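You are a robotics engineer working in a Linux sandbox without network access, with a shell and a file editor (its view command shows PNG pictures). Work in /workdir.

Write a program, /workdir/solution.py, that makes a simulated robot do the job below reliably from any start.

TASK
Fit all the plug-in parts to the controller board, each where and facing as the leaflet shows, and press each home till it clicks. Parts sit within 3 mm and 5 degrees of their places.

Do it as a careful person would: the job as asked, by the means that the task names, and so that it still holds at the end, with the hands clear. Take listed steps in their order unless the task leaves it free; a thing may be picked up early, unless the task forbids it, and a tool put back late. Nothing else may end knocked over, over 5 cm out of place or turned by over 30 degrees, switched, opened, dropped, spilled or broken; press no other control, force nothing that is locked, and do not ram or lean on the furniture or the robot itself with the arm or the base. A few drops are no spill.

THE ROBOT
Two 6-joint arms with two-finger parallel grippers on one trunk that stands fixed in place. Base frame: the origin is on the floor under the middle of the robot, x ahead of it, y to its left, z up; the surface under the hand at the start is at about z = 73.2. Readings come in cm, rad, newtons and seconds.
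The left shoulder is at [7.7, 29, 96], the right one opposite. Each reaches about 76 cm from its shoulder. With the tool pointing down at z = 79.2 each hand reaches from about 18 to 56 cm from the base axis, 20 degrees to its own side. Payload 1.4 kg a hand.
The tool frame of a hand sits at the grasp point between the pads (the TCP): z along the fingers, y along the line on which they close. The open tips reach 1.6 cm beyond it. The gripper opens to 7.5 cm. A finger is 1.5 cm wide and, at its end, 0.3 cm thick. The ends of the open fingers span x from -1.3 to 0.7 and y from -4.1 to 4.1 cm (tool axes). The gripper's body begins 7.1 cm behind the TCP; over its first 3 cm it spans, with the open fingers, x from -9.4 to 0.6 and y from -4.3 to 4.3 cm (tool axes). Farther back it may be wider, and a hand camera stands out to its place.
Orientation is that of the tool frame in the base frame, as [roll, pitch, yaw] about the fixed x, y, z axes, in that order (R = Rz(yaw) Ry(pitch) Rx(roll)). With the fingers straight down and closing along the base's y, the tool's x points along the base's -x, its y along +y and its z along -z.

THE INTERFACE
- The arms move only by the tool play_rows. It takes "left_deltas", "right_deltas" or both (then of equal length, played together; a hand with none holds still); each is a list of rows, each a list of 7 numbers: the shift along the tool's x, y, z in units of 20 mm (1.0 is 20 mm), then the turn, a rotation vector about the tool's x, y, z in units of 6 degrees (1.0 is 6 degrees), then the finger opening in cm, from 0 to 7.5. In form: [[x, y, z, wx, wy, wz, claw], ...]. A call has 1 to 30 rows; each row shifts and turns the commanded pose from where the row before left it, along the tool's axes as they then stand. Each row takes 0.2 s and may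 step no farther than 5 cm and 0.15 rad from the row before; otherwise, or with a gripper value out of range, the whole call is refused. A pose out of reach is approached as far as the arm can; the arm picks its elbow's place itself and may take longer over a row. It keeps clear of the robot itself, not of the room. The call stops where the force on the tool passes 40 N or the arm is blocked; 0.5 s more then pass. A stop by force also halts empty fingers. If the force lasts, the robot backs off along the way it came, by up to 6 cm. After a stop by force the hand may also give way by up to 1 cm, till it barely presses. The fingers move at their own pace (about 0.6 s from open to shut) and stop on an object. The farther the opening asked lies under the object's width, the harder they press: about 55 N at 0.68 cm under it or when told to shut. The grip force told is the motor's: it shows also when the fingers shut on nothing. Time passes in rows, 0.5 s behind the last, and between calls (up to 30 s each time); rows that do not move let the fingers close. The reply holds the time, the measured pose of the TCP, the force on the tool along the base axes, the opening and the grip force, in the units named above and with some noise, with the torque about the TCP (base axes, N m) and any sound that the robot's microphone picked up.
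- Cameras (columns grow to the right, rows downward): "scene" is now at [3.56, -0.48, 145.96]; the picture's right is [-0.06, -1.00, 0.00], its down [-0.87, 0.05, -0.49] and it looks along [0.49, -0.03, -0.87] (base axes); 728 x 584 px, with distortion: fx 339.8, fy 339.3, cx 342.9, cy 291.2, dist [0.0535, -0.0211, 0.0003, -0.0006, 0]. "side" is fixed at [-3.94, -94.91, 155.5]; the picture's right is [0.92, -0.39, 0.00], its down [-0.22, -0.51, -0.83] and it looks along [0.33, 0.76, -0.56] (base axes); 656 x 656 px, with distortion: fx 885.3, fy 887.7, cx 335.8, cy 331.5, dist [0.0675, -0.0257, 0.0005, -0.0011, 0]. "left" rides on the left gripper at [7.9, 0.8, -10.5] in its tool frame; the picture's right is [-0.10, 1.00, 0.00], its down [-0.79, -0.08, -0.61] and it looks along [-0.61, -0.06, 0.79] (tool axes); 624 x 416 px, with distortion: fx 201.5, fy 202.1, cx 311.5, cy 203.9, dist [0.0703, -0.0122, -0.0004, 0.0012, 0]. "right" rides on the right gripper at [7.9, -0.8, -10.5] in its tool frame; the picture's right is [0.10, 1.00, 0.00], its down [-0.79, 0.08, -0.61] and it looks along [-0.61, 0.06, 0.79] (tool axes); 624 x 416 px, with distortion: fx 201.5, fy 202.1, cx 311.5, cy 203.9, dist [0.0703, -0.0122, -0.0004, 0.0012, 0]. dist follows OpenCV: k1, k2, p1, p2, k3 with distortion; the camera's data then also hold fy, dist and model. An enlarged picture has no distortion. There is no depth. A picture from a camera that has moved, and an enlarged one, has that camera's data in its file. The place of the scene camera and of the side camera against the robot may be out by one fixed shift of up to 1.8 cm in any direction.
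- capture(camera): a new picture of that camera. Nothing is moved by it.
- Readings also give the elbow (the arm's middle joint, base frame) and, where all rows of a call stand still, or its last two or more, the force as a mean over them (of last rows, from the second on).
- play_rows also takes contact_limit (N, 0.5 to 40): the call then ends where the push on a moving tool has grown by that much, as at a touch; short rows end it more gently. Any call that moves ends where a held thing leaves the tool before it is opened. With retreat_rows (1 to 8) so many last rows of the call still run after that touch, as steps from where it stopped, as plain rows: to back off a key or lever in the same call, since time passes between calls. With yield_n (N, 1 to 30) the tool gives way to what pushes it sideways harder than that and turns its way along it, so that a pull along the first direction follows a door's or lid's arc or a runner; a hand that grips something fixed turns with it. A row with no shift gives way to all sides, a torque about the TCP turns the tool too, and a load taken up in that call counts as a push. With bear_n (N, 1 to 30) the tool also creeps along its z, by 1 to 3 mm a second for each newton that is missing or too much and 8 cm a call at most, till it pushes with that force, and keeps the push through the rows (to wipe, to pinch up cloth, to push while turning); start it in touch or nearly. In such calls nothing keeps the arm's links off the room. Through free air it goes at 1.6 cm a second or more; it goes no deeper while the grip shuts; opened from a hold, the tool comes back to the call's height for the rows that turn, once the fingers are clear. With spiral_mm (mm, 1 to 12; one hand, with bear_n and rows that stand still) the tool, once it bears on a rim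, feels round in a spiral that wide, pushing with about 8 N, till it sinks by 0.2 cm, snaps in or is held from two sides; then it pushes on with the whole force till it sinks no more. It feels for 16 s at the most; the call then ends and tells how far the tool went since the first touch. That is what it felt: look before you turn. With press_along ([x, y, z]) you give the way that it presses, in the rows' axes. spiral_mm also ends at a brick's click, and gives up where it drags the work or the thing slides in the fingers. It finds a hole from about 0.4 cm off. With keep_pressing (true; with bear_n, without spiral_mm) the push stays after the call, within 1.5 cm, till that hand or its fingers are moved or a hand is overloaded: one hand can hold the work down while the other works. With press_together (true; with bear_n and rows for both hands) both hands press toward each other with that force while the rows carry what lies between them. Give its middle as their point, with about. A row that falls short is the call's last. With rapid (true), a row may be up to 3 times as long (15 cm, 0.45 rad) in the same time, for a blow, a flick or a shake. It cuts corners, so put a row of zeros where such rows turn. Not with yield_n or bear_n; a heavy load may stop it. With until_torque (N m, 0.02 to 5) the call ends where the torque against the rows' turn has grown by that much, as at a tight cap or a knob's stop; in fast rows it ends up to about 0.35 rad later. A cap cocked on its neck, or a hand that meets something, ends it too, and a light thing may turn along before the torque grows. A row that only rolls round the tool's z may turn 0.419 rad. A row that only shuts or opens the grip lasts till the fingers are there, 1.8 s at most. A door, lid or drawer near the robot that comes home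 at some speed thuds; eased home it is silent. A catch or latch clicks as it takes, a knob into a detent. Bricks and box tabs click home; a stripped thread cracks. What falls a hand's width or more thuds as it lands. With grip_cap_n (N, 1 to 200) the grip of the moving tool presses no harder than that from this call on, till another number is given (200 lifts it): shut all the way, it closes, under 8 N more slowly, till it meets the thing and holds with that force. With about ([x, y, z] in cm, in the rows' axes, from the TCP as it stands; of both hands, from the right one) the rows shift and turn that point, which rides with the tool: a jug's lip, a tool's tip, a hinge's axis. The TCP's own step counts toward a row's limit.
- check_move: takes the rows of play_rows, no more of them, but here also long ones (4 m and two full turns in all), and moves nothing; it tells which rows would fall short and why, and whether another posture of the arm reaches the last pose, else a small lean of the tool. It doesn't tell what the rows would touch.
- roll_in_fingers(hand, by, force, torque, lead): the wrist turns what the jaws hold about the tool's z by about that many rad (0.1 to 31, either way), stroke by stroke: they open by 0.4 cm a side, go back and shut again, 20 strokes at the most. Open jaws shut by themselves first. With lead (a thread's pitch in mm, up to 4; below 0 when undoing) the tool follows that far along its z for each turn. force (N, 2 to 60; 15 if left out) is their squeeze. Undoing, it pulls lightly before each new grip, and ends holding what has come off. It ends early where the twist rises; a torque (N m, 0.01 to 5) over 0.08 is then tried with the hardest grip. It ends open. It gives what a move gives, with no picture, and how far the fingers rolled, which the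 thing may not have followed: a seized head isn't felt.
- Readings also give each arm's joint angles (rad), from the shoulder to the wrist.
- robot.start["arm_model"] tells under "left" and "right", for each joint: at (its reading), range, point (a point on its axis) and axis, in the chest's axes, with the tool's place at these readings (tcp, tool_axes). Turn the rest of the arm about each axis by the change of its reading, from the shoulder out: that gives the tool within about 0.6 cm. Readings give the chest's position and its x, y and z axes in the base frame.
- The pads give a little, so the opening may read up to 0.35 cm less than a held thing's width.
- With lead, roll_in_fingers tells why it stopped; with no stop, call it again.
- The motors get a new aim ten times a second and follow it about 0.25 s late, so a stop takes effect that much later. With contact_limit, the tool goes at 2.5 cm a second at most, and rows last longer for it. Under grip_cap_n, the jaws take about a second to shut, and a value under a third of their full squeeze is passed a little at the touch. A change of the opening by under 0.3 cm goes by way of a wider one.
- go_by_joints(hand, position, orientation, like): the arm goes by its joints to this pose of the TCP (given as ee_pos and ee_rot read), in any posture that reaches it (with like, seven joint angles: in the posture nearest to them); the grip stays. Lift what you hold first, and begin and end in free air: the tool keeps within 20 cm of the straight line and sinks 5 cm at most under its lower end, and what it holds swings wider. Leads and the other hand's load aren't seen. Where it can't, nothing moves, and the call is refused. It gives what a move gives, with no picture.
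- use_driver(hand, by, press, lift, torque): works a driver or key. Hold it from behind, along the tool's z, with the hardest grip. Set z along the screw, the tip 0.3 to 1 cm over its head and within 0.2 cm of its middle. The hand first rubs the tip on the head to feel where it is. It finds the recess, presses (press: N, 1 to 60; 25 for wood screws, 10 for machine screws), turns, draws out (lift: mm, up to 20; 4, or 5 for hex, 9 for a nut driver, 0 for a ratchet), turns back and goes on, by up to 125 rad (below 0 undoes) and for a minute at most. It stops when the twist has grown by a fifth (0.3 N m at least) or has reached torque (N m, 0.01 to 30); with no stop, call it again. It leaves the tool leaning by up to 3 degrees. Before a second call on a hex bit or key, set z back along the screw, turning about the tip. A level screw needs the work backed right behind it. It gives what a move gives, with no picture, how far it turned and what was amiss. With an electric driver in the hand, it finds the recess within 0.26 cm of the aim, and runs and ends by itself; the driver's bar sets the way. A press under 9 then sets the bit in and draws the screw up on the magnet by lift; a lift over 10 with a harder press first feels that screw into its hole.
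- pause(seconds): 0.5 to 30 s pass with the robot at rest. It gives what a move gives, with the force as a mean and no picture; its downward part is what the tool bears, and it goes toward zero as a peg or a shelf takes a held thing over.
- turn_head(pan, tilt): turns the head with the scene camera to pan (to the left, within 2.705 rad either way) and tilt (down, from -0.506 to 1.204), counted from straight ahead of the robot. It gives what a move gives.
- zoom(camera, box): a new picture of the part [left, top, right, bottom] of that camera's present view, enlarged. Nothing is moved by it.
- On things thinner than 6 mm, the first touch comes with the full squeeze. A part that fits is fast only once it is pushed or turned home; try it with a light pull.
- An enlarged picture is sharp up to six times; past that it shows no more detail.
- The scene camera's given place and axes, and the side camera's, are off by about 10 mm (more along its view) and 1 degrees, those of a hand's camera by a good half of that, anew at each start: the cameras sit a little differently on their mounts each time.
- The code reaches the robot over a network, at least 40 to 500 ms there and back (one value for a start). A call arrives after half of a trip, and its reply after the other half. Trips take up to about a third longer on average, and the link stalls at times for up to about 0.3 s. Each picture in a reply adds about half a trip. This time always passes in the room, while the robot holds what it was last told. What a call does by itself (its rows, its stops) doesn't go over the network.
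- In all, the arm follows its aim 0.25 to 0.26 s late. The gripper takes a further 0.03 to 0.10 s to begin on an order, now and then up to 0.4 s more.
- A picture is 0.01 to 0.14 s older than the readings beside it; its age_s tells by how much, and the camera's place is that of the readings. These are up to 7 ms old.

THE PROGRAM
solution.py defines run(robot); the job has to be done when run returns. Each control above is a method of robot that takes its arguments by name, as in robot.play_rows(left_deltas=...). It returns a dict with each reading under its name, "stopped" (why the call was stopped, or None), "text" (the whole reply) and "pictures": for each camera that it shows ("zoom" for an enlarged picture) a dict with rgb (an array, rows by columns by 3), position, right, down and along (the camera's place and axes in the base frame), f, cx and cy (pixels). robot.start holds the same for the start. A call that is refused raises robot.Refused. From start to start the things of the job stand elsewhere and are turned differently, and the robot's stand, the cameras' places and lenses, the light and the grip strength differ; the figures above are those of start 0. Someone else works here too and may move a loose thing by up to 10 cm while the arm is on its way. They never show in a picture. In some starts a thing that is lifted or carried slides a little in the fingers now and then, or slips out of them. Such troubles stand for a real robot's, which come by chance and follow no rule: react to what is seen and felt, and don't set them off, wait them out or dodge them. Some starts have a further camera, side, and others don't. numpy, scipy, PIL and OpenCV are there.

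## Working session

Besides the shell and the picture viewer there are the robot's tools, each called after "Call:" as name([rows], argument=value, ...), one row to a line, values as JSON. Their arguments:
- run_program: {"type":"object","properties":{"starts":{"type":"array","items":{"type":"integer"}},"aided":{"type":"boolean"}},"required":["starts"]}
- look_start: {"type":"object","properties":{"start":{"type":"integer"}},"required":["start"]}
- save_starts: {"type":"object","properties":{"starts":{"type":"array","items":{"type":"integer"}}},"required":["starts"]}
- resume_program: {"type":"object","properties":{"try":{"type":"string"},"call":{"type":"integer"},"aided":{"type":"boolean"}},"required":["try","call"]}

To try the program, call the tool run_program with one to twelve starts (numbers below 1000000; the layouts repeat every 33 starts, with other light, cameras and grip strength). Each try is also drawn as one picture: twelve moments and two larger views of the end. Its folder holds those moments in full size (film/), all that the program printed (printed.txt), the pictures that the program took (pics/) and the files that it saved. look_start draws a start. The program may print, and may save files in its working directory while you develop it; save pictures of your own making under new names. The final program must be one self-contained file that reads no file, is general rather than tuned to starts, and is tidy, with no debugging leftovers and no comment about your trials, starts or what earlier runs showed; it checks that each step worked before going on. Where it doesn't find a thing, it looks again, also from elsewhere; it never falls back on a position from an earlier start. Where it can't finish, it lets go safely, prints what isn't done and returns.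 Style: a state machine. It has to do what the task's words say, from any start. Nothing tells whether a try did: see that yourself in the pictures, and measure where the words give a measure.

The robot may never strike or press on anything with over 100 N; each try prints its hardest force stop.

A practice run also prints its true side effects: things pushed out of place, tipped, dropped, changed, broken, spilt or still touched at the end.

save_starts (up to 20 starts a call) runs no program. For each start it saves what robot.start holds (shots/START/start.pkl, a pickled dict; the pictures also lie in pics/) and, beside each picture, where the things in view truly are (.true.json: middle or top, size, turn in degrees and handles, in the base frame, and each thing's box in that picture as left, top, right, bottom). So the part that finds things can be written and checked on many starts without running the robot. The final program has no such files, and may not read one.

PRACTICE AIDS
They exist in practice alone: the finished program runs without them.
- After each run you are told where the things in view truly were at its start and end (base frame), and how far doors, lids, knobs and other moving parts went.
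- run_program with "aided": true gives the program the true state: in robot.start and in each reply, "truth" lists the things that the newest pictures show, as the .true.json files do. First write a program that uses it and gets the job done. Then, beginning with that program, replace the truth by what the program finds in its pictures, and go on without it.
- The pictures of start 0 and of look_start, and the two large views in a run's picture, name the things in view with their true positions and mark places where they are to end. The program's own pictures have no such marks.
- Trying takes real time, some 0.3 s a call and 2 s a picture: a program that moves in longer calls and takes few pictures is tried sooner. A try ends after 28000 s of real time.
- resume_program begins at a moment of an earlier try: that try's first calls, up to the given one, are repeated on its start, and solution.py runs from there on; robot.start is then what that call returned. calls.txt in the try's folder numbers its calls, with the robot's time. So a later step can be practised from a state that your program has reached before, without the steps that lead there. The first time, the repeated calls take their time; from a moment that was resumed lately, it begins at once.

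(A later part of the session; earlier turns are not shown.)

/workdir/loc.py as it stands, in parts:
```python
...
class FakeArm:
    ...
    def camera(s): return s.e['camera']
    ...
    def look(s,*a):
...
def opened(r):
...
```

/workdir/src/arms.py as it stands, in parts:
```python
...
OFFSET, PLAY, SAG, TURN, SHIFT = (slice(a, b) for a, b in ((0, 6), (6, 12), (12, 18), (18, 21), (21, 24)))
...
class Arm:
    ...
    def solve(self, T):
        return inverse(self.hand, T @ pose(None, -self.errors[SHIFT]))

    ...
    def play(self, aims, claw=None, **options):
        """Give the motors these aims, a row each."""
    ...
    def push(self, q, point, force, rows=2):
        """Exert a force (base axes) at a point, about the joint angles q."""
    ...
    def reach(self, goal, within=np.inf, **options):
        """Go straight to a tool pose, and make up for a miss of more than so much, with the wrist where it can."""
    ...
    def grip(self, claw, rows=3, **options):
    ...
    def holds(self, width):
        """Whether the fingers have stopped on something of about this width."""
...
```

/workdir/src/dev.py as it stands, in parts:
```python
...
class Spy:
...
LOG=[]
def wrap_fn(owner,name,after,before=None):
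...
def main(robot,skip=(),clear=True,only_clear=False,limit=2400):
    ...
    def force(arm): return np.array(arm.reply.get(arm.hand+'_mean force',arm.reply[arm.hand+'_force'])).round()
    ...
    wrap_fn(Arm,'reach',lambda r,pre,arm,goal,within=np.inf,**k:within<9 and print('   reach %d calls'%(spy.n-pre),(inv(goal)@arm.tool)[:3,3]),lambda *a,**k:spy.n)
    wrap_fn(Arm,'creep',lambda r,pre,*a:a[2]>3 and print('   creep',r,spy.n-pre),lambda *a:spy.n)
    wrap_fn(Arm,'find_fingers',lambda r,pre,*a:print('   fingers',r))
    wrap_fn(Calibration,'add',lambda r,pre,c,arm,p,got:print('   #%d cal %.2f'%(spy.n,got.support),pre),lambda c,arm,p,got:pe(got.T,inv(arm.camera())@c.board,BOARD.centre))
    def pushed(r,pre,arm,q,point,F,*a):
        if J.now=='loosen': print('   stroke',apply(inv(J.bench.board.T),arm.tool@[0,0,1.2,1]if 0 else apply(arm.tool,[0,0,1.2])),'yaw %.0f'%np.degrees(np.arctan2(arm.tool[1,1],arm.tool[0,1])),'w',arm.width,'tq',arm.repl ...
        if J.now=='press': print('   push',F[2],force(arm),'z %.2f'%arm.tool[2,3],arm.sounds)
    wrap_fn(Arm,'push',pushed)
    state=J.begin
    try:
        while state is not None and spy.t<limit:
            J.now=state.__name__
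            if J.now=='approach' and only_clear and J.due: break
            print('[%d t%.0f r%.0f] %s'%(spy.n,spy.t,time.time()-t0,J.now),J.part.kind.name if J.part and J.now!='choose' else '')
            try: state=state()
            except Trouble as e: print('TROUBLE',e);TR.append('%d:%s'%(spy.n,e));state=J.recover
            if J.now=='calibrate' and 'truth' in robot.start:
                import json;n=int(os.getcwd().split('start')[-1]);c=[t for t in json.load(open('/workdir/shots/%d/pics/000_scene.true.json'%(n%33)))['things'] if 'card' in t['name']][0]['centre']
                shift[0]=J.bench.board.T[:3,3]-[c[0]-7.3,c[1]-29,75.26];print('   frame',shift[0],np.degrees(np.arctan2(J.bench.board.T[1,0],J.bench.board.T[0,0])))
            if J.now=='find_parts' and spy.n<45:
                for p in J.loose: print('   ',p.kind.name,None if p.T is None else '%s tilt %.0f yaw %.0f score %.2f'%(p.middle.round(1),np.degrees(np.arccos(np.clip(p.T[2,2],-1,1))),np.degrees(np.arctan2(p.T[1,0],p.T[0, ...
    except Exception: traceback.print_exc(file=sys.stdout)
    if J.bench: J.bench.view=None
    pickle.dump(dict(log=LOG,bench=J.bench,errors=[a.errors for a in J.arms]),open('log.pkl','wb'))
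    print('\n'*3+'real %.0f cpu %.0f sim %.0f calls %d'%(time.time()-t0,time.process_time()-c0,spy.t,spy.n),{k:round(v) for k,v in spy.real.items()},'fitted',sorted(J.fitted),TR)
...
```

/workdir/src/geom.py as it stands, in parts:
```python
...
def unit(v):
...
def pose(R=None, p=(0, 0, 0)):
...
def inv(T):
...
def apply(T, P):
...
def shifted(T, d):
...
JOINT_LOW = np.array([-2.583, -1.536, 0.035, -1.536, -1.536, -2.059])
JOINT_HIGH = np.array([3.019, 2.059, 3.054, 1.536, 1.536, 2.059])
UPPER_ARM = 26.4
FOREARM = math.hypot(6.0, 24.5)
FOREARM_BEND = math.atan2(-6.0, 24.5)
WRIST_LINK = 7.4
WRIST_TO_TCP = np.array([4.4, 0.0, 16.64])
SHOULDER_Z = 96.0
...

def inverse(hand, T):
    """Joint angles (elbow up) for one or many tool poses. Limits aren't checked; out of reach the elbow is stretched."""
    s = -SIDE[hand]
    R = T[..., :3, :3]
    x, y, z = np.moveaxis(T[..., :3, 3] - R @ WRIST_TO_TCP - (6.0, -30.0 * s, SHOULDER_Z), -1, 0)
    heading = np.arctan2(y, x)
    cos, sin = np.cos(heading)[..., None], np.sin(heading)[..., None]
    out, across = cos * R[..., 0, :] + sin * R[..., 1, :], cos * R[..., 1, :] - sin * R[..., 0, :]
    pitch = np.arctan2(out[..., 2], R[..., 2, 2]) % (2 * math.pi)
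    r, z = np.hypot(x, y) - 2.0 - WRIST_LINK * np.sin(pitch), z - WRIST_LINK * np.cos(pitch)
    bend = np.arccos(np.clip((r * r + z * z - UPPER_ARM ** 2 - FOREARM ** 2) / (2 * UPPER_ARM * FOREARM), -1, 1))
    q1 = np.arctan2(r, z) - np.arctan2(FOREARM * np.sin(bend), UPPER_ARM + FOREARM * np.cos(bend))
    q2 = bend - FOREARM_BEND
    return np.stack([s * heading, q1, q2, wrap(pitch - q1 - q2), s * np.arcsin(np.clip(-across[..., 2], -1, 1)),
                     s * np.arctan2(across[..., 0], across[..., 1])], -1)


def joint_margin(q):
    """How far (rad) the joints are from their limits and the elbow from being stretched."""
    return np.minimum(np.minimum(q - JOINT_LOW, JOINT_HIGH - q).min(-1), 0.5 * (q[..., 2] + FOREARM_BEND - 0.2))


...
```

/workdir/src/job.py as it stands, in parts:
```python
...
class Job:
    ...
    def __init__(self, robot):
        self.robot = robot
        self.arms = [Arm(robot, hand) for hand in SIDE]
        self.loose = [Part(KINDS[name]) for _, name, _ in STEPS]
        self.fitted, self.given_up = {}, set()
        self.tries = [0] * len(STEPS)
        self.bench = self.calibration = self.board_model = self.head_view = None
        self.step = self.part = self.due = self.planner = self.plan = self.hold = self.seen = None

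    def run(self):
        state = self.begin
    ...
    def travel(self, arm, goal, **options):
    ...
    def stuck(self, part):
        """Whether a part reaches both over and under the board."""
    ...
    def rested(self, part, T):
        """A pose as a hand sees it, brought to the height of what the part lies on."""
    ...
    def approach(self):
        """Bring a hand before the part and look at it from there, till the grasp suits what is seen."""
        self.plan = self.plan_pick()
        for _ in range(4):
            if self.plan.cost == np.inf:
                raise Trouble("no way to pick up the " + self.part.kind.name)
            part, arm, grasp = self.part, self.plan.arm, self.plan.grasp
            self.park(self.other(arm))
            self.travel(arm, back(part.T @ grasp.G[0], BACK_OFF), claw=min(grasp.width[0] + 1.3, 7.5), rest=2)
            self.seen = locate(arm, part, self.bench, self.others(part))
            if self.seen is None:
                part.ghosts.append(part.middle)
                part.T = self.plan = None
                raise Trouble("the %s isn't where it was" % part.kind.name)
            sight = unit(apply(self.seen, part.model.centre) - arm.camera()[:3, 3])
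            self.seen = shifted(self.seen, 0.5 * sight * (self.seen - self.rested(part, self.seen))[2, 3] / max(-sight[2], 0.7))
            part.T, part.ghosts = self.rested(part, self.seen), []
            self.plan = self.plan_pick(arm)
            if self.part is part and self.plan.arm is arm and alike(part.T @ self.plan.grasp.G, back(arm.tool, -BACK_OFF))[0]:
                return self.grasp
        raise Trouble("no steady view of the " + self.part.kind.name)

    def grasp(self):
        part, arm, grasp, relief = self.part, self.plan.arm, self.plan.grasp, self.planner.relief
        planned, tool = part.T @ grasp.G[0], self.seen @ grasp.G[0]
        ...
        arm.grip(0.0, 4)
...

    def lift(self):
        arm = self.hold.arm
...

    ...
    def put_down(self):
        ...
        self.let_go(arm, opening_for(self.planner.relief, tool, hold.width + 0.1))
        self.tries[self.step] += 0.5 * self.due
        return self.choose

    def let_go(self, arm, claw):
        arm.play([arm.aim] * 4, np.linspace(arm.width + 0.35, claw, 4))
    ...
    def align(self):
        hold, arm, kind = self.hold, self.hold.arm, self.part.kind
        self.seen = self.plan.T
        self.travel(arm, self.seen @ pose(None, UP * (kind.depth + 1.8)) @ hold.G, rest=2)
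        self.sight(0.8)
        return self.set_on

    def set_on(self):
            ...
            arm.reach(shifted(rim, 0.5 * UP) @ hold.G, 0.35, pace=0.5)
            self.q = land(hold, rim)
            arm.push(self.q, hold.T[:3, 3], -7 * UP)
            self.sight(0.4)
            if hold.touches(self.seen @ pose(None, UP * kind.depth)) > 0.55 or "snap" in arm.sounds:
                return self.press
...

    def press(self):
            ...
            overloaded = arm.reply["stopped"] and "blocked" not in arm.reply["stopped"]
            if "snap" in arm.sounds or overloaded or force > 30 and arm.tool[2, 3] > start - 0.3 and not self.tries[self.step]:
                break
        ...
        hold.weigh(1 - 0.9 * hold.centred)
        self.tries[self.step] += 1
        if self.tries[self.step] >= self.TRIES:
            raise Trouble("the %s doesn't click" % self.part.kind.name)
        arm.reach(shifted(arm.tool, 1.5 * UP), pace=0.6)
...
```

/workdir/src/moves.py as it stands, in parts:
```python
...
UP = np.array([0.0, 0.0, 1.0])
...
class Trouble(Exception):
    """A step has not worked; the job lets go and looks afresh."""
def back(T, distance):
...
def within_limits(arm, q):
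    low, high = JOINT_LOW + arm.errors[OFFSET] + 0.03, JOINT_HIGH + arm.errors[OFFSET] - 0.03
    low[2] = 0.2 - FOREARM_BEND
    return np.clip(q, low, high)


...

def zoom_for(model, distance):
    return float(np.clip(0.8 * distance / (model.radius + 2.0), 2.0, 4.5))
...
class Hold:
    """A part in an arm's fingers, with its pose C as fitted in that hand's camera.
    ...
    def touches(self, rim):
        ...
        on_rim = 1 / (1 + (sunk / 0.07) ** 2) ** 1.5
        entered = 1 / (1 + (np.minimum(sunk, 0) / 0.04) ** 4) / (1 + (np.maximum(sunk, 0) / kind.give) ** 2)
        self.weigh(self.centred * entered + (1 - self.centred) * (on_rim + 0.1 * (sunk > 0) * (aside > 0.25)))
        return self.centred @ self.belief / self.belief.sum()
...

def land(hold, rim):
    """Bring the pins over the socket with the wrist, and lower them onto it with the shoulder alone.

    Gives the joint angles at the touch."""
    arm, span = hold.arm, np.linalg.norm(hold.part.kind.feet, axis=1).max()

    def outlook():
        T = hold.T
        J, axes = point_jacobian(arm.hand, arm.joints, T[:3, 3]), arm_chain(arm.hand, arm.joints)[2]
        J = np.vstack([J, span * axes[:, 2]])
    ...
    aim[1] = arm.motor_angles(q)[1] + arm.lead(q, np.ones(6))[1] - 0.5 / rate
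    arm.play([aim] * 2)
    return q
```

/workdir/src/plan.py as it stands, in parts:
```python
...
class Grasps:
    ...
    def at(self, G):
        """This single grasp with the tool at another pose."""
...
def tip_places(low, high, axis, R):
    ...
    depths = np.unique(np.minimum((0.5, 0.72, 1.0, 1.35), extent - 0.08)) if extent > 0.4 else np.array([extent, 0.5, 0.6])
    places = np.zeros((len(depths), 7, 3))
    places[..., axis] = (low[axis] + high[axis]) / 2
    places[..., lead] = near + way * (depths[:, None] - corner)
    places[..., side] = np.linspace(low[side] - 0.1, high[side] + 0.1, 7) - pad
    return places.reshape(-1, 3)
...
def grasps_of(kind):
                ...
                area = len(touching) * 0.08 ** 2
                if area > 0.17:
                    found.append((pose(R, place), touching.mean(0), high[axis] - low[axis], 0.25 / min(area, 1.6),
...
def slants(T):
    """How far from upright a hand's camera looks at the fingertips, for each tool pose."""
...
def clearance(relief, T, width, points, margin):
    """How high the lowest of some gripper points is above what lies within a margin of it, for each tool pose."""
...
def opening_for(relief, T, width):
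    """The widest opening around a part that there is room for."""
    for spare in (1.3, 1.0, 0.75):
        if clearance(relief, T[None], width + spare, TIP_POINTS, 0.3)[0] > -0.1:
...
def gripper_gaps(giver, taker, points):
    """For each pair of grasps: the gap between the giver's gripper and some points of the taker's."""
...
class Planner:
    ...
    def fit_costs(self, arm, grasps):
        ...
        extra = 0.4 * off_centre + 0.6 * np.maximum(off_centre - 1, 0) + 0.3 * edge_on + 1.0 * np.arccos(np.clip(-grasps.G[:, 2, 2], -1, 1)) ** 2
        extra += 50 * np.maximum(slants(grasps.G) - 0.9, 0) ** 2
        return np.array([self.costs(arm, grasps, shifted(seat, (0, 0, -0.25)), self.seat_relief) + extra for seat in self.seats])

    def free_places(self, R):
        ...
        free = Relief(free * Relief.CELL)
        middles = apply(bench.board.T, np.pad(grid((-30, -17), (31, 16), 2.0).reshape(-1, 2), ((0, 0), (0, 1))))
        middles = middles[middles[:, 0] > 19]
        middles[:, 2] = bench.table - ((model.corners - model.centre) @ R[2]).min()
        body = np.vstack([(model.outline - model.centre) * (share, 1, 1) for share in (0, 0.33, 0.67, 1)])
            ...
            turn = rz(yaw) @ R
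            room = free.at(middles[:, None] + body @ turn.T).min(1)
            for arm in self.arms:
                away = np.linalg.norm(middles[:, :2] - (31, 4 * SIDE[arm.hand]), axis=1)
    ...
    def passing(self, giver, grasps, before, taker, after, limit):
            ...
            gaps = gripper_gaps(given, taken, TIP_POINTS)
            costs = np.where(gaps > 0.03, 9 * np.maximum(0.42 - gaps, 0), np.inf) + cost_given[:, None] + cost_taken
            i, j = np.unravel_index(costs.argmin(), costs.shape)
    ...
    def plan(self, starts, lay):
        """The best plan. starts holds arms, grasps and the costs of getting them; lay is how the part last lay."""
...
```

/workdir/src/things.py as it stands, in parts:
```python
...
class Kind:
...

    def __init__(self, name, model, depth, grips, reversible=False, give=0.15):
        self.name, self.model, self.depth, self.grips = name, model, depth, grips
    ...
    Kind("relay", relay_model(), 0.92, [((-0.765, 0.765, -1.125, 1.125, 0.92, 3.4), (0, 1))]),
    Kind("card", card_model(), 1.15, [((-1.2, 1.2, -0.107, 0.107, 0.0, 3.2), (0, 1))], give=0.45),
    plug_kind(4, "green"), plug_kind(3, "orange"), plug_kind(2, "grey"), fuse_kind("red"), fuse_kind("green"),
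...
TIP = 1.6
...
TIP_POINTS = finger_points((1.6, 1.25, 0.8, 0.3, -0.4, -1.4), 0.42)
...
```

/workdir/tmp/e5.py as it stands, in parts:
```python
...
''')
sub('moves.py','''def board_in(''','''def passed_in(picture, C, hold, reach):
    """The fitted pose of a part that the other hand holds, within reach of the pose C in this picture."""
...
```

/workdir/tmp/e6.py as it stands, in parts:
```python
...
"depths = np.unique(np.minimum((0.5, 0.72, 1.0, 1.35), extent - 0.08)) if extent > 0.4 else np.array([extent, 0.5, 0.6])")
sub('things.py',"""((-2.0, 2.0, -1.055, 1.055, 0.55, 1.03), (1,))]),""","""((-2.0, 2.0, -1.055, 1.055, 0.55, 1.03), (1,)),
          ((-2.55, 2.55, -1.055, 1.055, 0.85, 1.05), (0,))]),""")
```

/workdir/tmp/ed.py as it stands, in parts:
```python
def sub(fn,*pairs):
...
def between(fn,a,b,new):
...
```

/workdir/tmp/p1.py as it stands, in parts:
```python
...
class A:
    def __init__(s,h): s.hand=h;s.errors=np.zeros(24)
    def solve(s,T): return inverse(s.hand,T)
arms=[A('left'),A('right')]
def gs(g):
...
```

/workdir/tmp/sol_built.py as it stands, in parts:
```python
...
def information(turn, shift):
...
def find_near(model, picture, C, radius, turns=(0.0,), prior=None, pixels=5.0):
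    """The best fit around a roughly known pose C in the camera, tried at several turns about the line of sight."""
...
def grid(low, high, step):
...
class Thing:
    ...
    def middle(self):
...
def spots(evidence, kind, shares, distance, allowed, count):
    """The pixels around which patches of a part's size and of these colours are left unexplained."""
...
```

```bash
cd /workdir/tmp; cat > e8.py <<'E'
from ed import *
sub('geom.py','def inverse(hand, T):','def inverse(hand, T, least_bend=0.0):',
'/ (2 * UPPER_ARM * FOREARM), -1, 1))','/ (2 * UPPER_ARM * FOREARM), -1, math.cos(least_bend)))',
'0.5 * (q[..., 2] + FOREARM_BEND - 0.2))','0.5 * (q[..., 2] + FOREARM_BEND - LEAST_BEND))',
'WRIST_LINK = 7.4\n','LEAST_BEND = 0.2\nWRIST_LINK = 7.4\n')
sub('arms.py','return inverse(self.hand, T @ pose(None, -self.errors[SHIFT]))','return inverse(self.hand, T @ pose(None, -self.errors[SHIFT]), LEAST_BEND)')
sub('moves.py','''    low, high = JOINT_LOW + arm.errors[OFFSET] + 0.03, JOINT_HIGH + arm.errors[OFFSET] - 0.03
    low[2] = 0.2 - FOREARM_BEND
    return np.clip(q, low, high)
''','''    return np.clip(q, JOINT_LOW + arm.errors[OFFSET] + 0.03, JOINT_HIGH + arm.errors[OFFSET] - 0.03)
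''',
'''        entered = 1 / (1 + (np.minimum(sunk, 0) / 0.04) ** 4) / (1 + (np.maximum(sunk, 0) / kind.give) ** 2)
''','''        entered = np.maximum(1 / (1 + ((sunk - kind.give) / 0.12) ** 4), 0.5 * (sunk > -0.04) * (sunk < kind.give))
''',
'''def land(hold, rim):
    """Bring the pins over the socket with the wrist, and lower them onto it with the shoulder alone.

    Gives the joint angles at the touch."""
    arm, span = hold.arm, np.linalg.norm(hold.part.kind.feet, axis=1).max()

    def outlook():
        T = hold.T
''','''def land(arm, carried, rim, span):
    """Bring a pose that rides on the tool over the pose rim with the wrist, then lower it with the shoulder alone
    and press lightly. A turn about the upright counts by span. Gives the joint angles at the touch."""
    def outlook():
        T = arm.tool @ carried
''',
'''    arm.play([aim] * 2)
    return q
''','''    arm.play([aim] * 2)
    arm.push(q, (arm.tool @ carried)[:3, 3], -7 * UP)
    return q
''',
'''def zoom_for(''','''def at_height(camera, T, point, height, share=1.0):
    """The pose T moved along the camera's line of sight so that its point comes (a share of the way) to a height."""
    place = apply(T, point)
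    sight = unit(place - camera[:3, 3])
    return shifted(T, share * sight * (place[2] - height) / max(-sight[2], 0.5))


def zoom_for(''')
sub('things.py','reversible=False, give=0.15)','reversible=False, give=0.07)','give=0.45)','give=0.35)',
'''         True))}''','''         True, give=0.18))}''')
sub('plan.py','''    places = np.zeros((len(depths), 7, 3))''','''    places = np.zeros((len(depths), 9, 3))''',
'np.linspace(low[side] - 0.1, high[side] + 0.1, 7) - pad','np.linspace(low[side] - 0.3, high[side] + 0.3, 9) - pad',
'if area > 0.17:','if area > 0.115:',
'for spare in (1.3, 1.0, 0.75):','for spare in (2.0, 1.3, 1.0, 0.75):',
'''        extra += 50 * np.maximum(slants(grasps.G) - 0.9, 0) ** 2
''','''        extra += 50 * np.maximum(slants(grasps.G) - 0.9, 0) ** 2 + 6.0 * (grasps.width < 0.3)
''',
'''        middles = apply(bench.board.T, np.pad(grid((-30, -17), (31, 16), 2.0).reshape(-1, 2), ((0, 0), (0, 1))))
        middles = middles[middles[:, 0] > 19]
''','''        front = max(bench.board.T[0, 3] - 18.5, 17.5)
        middles = apply(bench.board.T, np.pad(grid((-30, -16), (31, 16), 2.0).reshape(-1, 2), ((0, 0), (0, 1))))
''',
'''            room = free.at(middles[:, None] + body @ turn.T).min(1)
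''','''            spots = middles[:, None] + body @ turn.T
            room = np.where(spots[..., 0] > front, free.at(spots), 0).min(1)
''',
'costs = np.where(gaps > 0.03, 9 * np.maximum(0.42 - gaps, 0), np.inf)','costs = np.where(gaps > 0.03, 30 * np.maximum(0.38 - gaps, 0) + 3 * np.maximum(0.7 - gaps, 0), np.inf)')
sub('job.py','''            sight = unit(apply(self.seen, part.model.centre) - arm.camera()[:3, 3])
            self.seen = shifted(self.seen, 0.5 * sight * (self.seen - self.rested(part, self.seen))[2, 3] / max(-sight[2], 0.7))
            part.T, part.ghosts''','''            height = apply(self.rested(part, self.seen), part.model.centre)[2]
            self.seen = at_height(arm.camera(), self.seen, part.model.centre, height, 0.5)
            part.T, part.ghosts''',
'claw=min(grasp.width[0] + 1.3, 7.5), rest=2)','claw=min(grasp.width[0] + 2.0, 7.5), rest=2)')
between('job.py','    def grasp(self):','    def lift(self):','''    def straddle(self):
        """Bring the open fingers round the part."""
        arm, grasp, relief = self.plan.arm, self.plan.grasp, self.planner.relief
        planned, tool = self.part.T @ grasp.G[0], self.seen @ grasp.G[0]
        claw = opening_for(relief, planned, grasp.width[0])
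        depth = TIP - apply(inv(grasp.G[0]), grasp.contact[0])[2]
        arm.reach(back(tool, 2 * depth + 0.6), 0.12 if claw < grasp.width[0] + 0.9 else 0.3, claw=claw)
        if clearance(relief, planned[None], claw, TIP_POINTS, 0.0)[0] < 0.16 and depth < 0.3:
            return self.nestle
        arm.reach(tool, 0.15, pace=0.5)
        return self.grasp

    def nestle(self):
        """Set the fingertips down beside a thin part, and shift them till the picture shows them at the right place."""
        part, arm, G, tips = self.part, self.plan.arm, self.plan.grasp.G[0], pose(None, (0, 0, TIP))
        for _ in range(4):
            land(arm, tips, self.seen @ G @ tips, 1.0)
            picture = arm.look(part.middle, zoom_for(part.model, 14))
            got = find_near(part.model, picture, inv(arm.camera()) @ self.seen, 25, prior=information(0.03, 0.2))
            if got.support < 0.33:
                break
            height = part.middle[2] + clearance(self.planner.relief, arm.tool[None], arm.claw, TIP_POINTS, 0.0)[0]
            self.seen = at_height(arm.camera(), arm.camera() @ got.T, part.model.centre, height)
            miss = (inv(self.seen @ G @ tips) @ arm.tool @ tips)[:3, 3]
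            if abs(miss[0]) < 0.14 and abs(miss[1]) < (arm.claw - self.plan.grasp.width[0]) / 2:
                arm.push(arm.joints, apply(arm.tool, tips[:3, 3]), -3 * UP, 0)
                return self.grasp
            arm.reach(shifted(self.seen @ G, 0.5 * UP), 0.35, pace=0.5)
        raise Trouble("the fingers don't get round the " + part.kind.name)

    def grasp(self):
        part, arm, grasp = self.part, self.plan.arm, self.plan.grasp
        arm.grip(0.0, 4)
        if not (arm.holds(grasp.width[0]) or self.plan.action == "drop" and arm.width > 0.05):
            raise Trouble("the fingers missed the " + part.kind.name)
        self.hold = Hold(arm, part, grasp, self.seen)
        return self.loosen if self.stuck(part) else self.lift

''')
sub('job.py','''                return self.grasp
        raise Trouble("no steady''','''                return self.straddle
        raise Trouble("no steady''',
'''        self.travel(arm, self.seen @ pose(None, UP * (kind.depth + 1.8)) @ hold.G, rest=2)
        self.sight(0.8)
''','''        above = self.seen @ pose(None, UP * (kind.depth + 1.8))
        self.travel(arm, above @ hold.G, rest=2)
        if np.linalg.norm((hold.T - above)[:3, 3]) > 1.7:
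            raise Trouble("the hand doesn't get over the socket")
        self.sight(0.8)
''',
'''            self.q = land(hold, rim)
            arm.push(self.q, hold.T[:3, 3], -7 * UP)
''','''            self.q = land(arm, inv(hold.G), rim, np.linalg.norm(kind.feet, axis=1).max())
''',
'> 0.55 or "snap"','> 0.35 or "snap"',
'''or force > 30 and arm.tool[2, 3] > start - 0.3 and not self.tries[self.step]:''','''or force > 25 + 2 * self.tries[self.step] and arm.tool[2, 3] > start - 0.25:''',
'''        self.tries[self.step] += 1
        if self.tries[self.step] >= self.TRIES:
            raise Trouble("the %s doesn't click"''','''        self.tries[self.step] += 0.5
        self.presses += 1
        if self.presses > 4:
            raise Trouble("the %s doesn't click"''',
'''        self.seen = self.plan.T
        above''','''        self.seen, self.presses = self.plan.T, 0
        above''',
'''        self.step = self.part = self.due = self.planner = self.plan = self.hold = self.seen = None
''','''        self.step = self.part = self.due = self.planner = self.plan = self.hold = self.seen = None
        self.gains = self.q = self.presses = None
''')
# dev trace
sub('dev.py','''    state=J.begin
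''','''    TRACE=[]
    wrap_fn(Arm,'hear',lambda r,pre,arm,rep:TRACE.append(dict(n=spy.n,hand=arm.hand,tool=arm.tool,q=arm.joints,aim=arm.aim-arm.stance.read,w=arm.width,claw=arm.claw,F=force(arm),state=J.now,seen=J.seen,board=J.bench and J.bench.board.T)))
    def near(r,pre,*a,**k):
        if J.now in('nestle','verify'): LOG[-1]['got']=r.T
        if J.now=='nestle': print('   #%d near %.2f'%(spy.n,r.support),'dz %.2f'%clearance(J.planner.relief,J.plan.arm.tool[None],J.plan.arm.claw,TIP_POINTS,0.0)[0])
    wrap_fn(job,'find_near',near)
    wrap_fn(job,'at_height',lambda r,pre,*a:J.now=='nestle' and print('      tip',apply(inv(r)@J.plan.arm.tool,[-.09,0,1.6]),'slid',(r-a[1])[:3,3]))
    state=J.begin
''','pickle.dump(dict(log=LOG,','pickle.dump(dict(trace=TRACE,log=LOG,')
E
python e8.py; cd ..; cat > tr.py <<'E'
"""tr.py RUN from to: fingertip place per call, in the frame of the last seen pose (or the board's with b)"""
from loc import *
run,L,log=opened(sys.argv[1]);np.set_printoptions(precision=2,suppress=True,linewidth=200)
for e in L['trace']:
    if int(sys.argv[2])<=e['n']<=int(sys.argv[3]):
        V=inv(e['board'] if sys.argv[4:] or e['seen'] is None else e['seen'])
        print(e['n'],e['hand'][0],e['state'],apply(V@e['tool'],[-.09,0,1.6]),'z',(V@e['tool'])[:3,2],'w',e['w'],'F',e['F'],'aim',(e['aim']*1000).round().astype(int))
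E
sed -i 's/def solve(s,T): return inverse(s.hand,T)/def solve(s,T): return inverse(s.hand,T,LEAST_BEND)/' tmp/p1.py; time python tmp/p6.py 16 0 6 10 | cut -c1-150
```

```text
X 0 up [0. 0. 1.] 0.5s 0.9 r x+15- tip[0.1, -0.0, 1.4] c0.20 fit
X 1 up [-1.  0. -0.] 0.8s 4.6 l y-90- tip[0.6, 0.0, 0.5] c0.36 pass > x+15- tip[0.1, 0.2, 1.7] c0.38 gap 0.65 4.2 [37.  1.] z0.8
X 2 up [ 1.   0.  -0.3] 0.9s 4.8 r y+105+ tip[-0.5, 0.0, 0.7] c0.41 pass > x+15- tip[0.1, 0.2, 2.0] c0.62 gap 0.67 3.9 [37. -1.] z0.7
X 3 up [-0.  -1.  -0.2] 0.8s 4.8 l x+90+ tip[0.0, 0.3, 0.5] c0.36 pass > y+15- tip[-0.0, 0.0, 2.0] c0.66 gap 0.68 4.4 [37.  1.] z0.7
X 4 up [-0.   1.  -0.2] 0.8s 4.6 l x-90- tip[0.0, -0.3, 0.4] c0.49 pass > x+15- tip[0.1, -0.0, 1.7] c0.34 gap 0.67 3.8 [37.  1.] z0.7
X 5 up [ 0.  0. -1.] 1.9s 5.1 r x+165- tip[0.0, 0.5, 0.9] c0.49 pass > y-15+ tip[0.1, 0.0, 1.7] c0.40 gap 0.70 4.0 [37. -1.] z0.1
CARD 0 up [0. 0. 1.] 0.3s 2.0 r x+0- tip[0.0, -0.0, 1.8] c0.83 fit
CARD 1 up [0. 1. 0.] 0.4s 11.3 l x-90- tip[0.0, -0.1, 0.8] c0.87 pass > x+0- tip[0.0, -0.5, 2.2] c1.18 gap 0.86 2.4 [38.  1.] z0.7
CARD 2 up [ 0. -1.  0.] 0.6s 11.9 l x+90+ tip[0.0, 0.1, 0.8] c0.87 pass > x+0- tip[0.0, -0.5, 2.2] c1.18 gap 0.82 3.1 [38.  1.] z0.4
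CARD 3 up [-1.  0.  0.] 0.5s 4.9 l y-75- tip[0.0, 0.0, -0.3] c0.42 pass > x+0- tip[0.0, -0.0, 1.8] c0.83 gap 0.89 4.0 [32.  0.] z0.9
CARD 4 up [1. 0. 0.] 0.5s 4.8 l y+90+ tip[-0.2, 0.0, 0.3] c0.22 pass > x+0- tip[0.0, -0.0, 1.8] c0.83 gap 0.92 4.7 [38.  1.] z0.6
CARD 5 up [ 0.  0. -1.] 0.8s 5.1 l y-165+ tip[0.6, 0.0, 1.2] c0.16 pass > x+0- tip[0.0, -0.0, 1.8] c0.83 gap 0.74 4.4 [31.  2.] z0.1
10 A 0 up [0. 0. 1.] 0.2s 1.1 r y+0+ tip[-0.1, 0.0, 1.2] c0.25 fit
10 A 1 up [0. 1. 0.] 0.4s 8.4 l x-75- tip[0.0, -0.0, 0.6] c1.40 pass > x+15- tip[0.0, -0.3, 1.6] c1.95 gap 0.37 2.0 [31.  0.] z0.9
10 A 2 up [ 0. -1.  0.] 0.5s 8.4 l x+75+ tip[0.0, 0.0, 0.6] c1.40 pass > x-15+ tip[0.0, 0.3, 1.6] c1.95 gap 0.37 2.0 [38.  0.] z0.8
10 A 3 up [ 0.  0. -1.] 2.3s 6.1 l y-150- tip[-0.9, 0.0, 1.6] c0.52 pass > y+0- tip[1.0, 0.0, 1.2] c0.45 gap 0.63 2.6 [37.  1.] z0.2
10 A 4 up [-1.  0.  0.] 0.6s 5.4 l y-90+ tip[-0.4, 0.0, 1.2] c0.43 pass > y+0+ tip[0.8, 0.0, 1.2] c0.52 gap 0.67 2.2 [31.  1.] z0.6
10 A 5 up [1. 0. 0.] 0.7s 5.4 l y+90- tip[0.4, 0.0, 1.2] c0.43 pass > y+0- tip[-0.8, 0.0, 1.2] c0.52 gap 0.67 2.2 [31.  1.] z0.6
real	0m14.457s
user	0m14.242s
sys	0m0.319s
```

```bash
cd /workdir; cat > tmp/p7.py <<'E'
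import sys;sys.path.insert(0,'/workdir/tmp')
from p3 import *
np.set_printoptions(precision=2,suppress=True,linewidth=200)
g=grasps_of(KINDS['red fuse'])
names=[gs(g[[k]]) for k in range(len(g))]
A=[k for k,n in enumerate(names) if n.startswith(('x-90','x-75')) and apply(g.G[k],[-.09,0,1.6])[2]<1.0]
B=[k for k,n in enumerate(names) if n.startswith(('y+0-','y+15-')) and abs(apply(g.G[k],[-.09,0,1.6])[0])<.2 and apply(g.G[k],[-.09,0,1.6])[2]>1.15]
print([names[k] for k in B])
for k,row in zip(A,gripper_gaps(g[A],g[B],TIP_POINTS)): print(names[k],apply(g.G[k],[-.09,0,1.6]),row)
E
python tmp/p7.py
```

```text
['y+0- tip[0.1, 0.0, 1.4] c0.39', 'y+0- tip[0.1, 0.0, 1.2] c0.25', 'y+15- tip[0.0, 0.0, 1.6] c0.57', 'y+15- tip[0.0, 0.0, 1.3] c0.34']
x-90- tip[0.0, -0.2, 0.5] c1.78 [ 0.   -0.16  0.49] [0.32 0.26 0.36 0.36]
x-90- tip[0.0, -0.2, 0.7] c1.09 [ 0.   -0.16  0.72] [0.26 0.22 0.36 0.26]
x-90- tip[0.0, -0.2, 1.0] c0.78 [ 0.   -0.16  0.95] [0.21 0.19 0.26 0.26]
x-90+ tip[0.0, -0.2, 0.3] c1.86 [ 0.   -0.16  0.27] [0.19 0.05 0.2  0.13]
x-90+ tip[0.0, -0.2, 0.5] c1.12 [ 0.   -0.16  0.5 ] [ 0.05 -0.04  0.13  0.13]
x-90+ tip[0.0, -0.2, 0.7] c0.78 [ 0.   -0.16  0.73] [-0.04 -0.04  0.13 -0.  ]
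x-90+ tip[0.0, -0.2, 1.0] c0.61 [ 0.   -0.16  0.96] [-0.04 -0.14 -0.01 -0.02]
x-75- tip[0.0, -0.0, 0.6] c1.40 [ 0.   -0.02  0.64] [0.21 0.19 0.26 0.26]
x-75- tip[0.0, -0.0, 0.9] c1.06 [ 0.   -0.02  0.87] [0.19 0.19 0.26 0.16]
x-75+ tip[0.0, -0.0, 0.2] c1.56 [ 0.   -0.02  0.2 ] [-0.04 -0.12 -0.02 -0.02]
x-75+ tip[0.0, -0.0, 0.4] c1.03 [ 0.   -0.02  0.43] [-0.12 -0.25 -0.02 -0.02]
x-75+ tip[0.0, -0.0, 0.7] c0.80 [ 0.   -0.02  0.66] [-0.25 -0.28 -0.02 -0.04]
x-75+ tip[0.0, -0.0, 0.9] c0.69 [ 0.   -0.02  0.89] [-0.28 -0.28 -0.04 -0.04]
```

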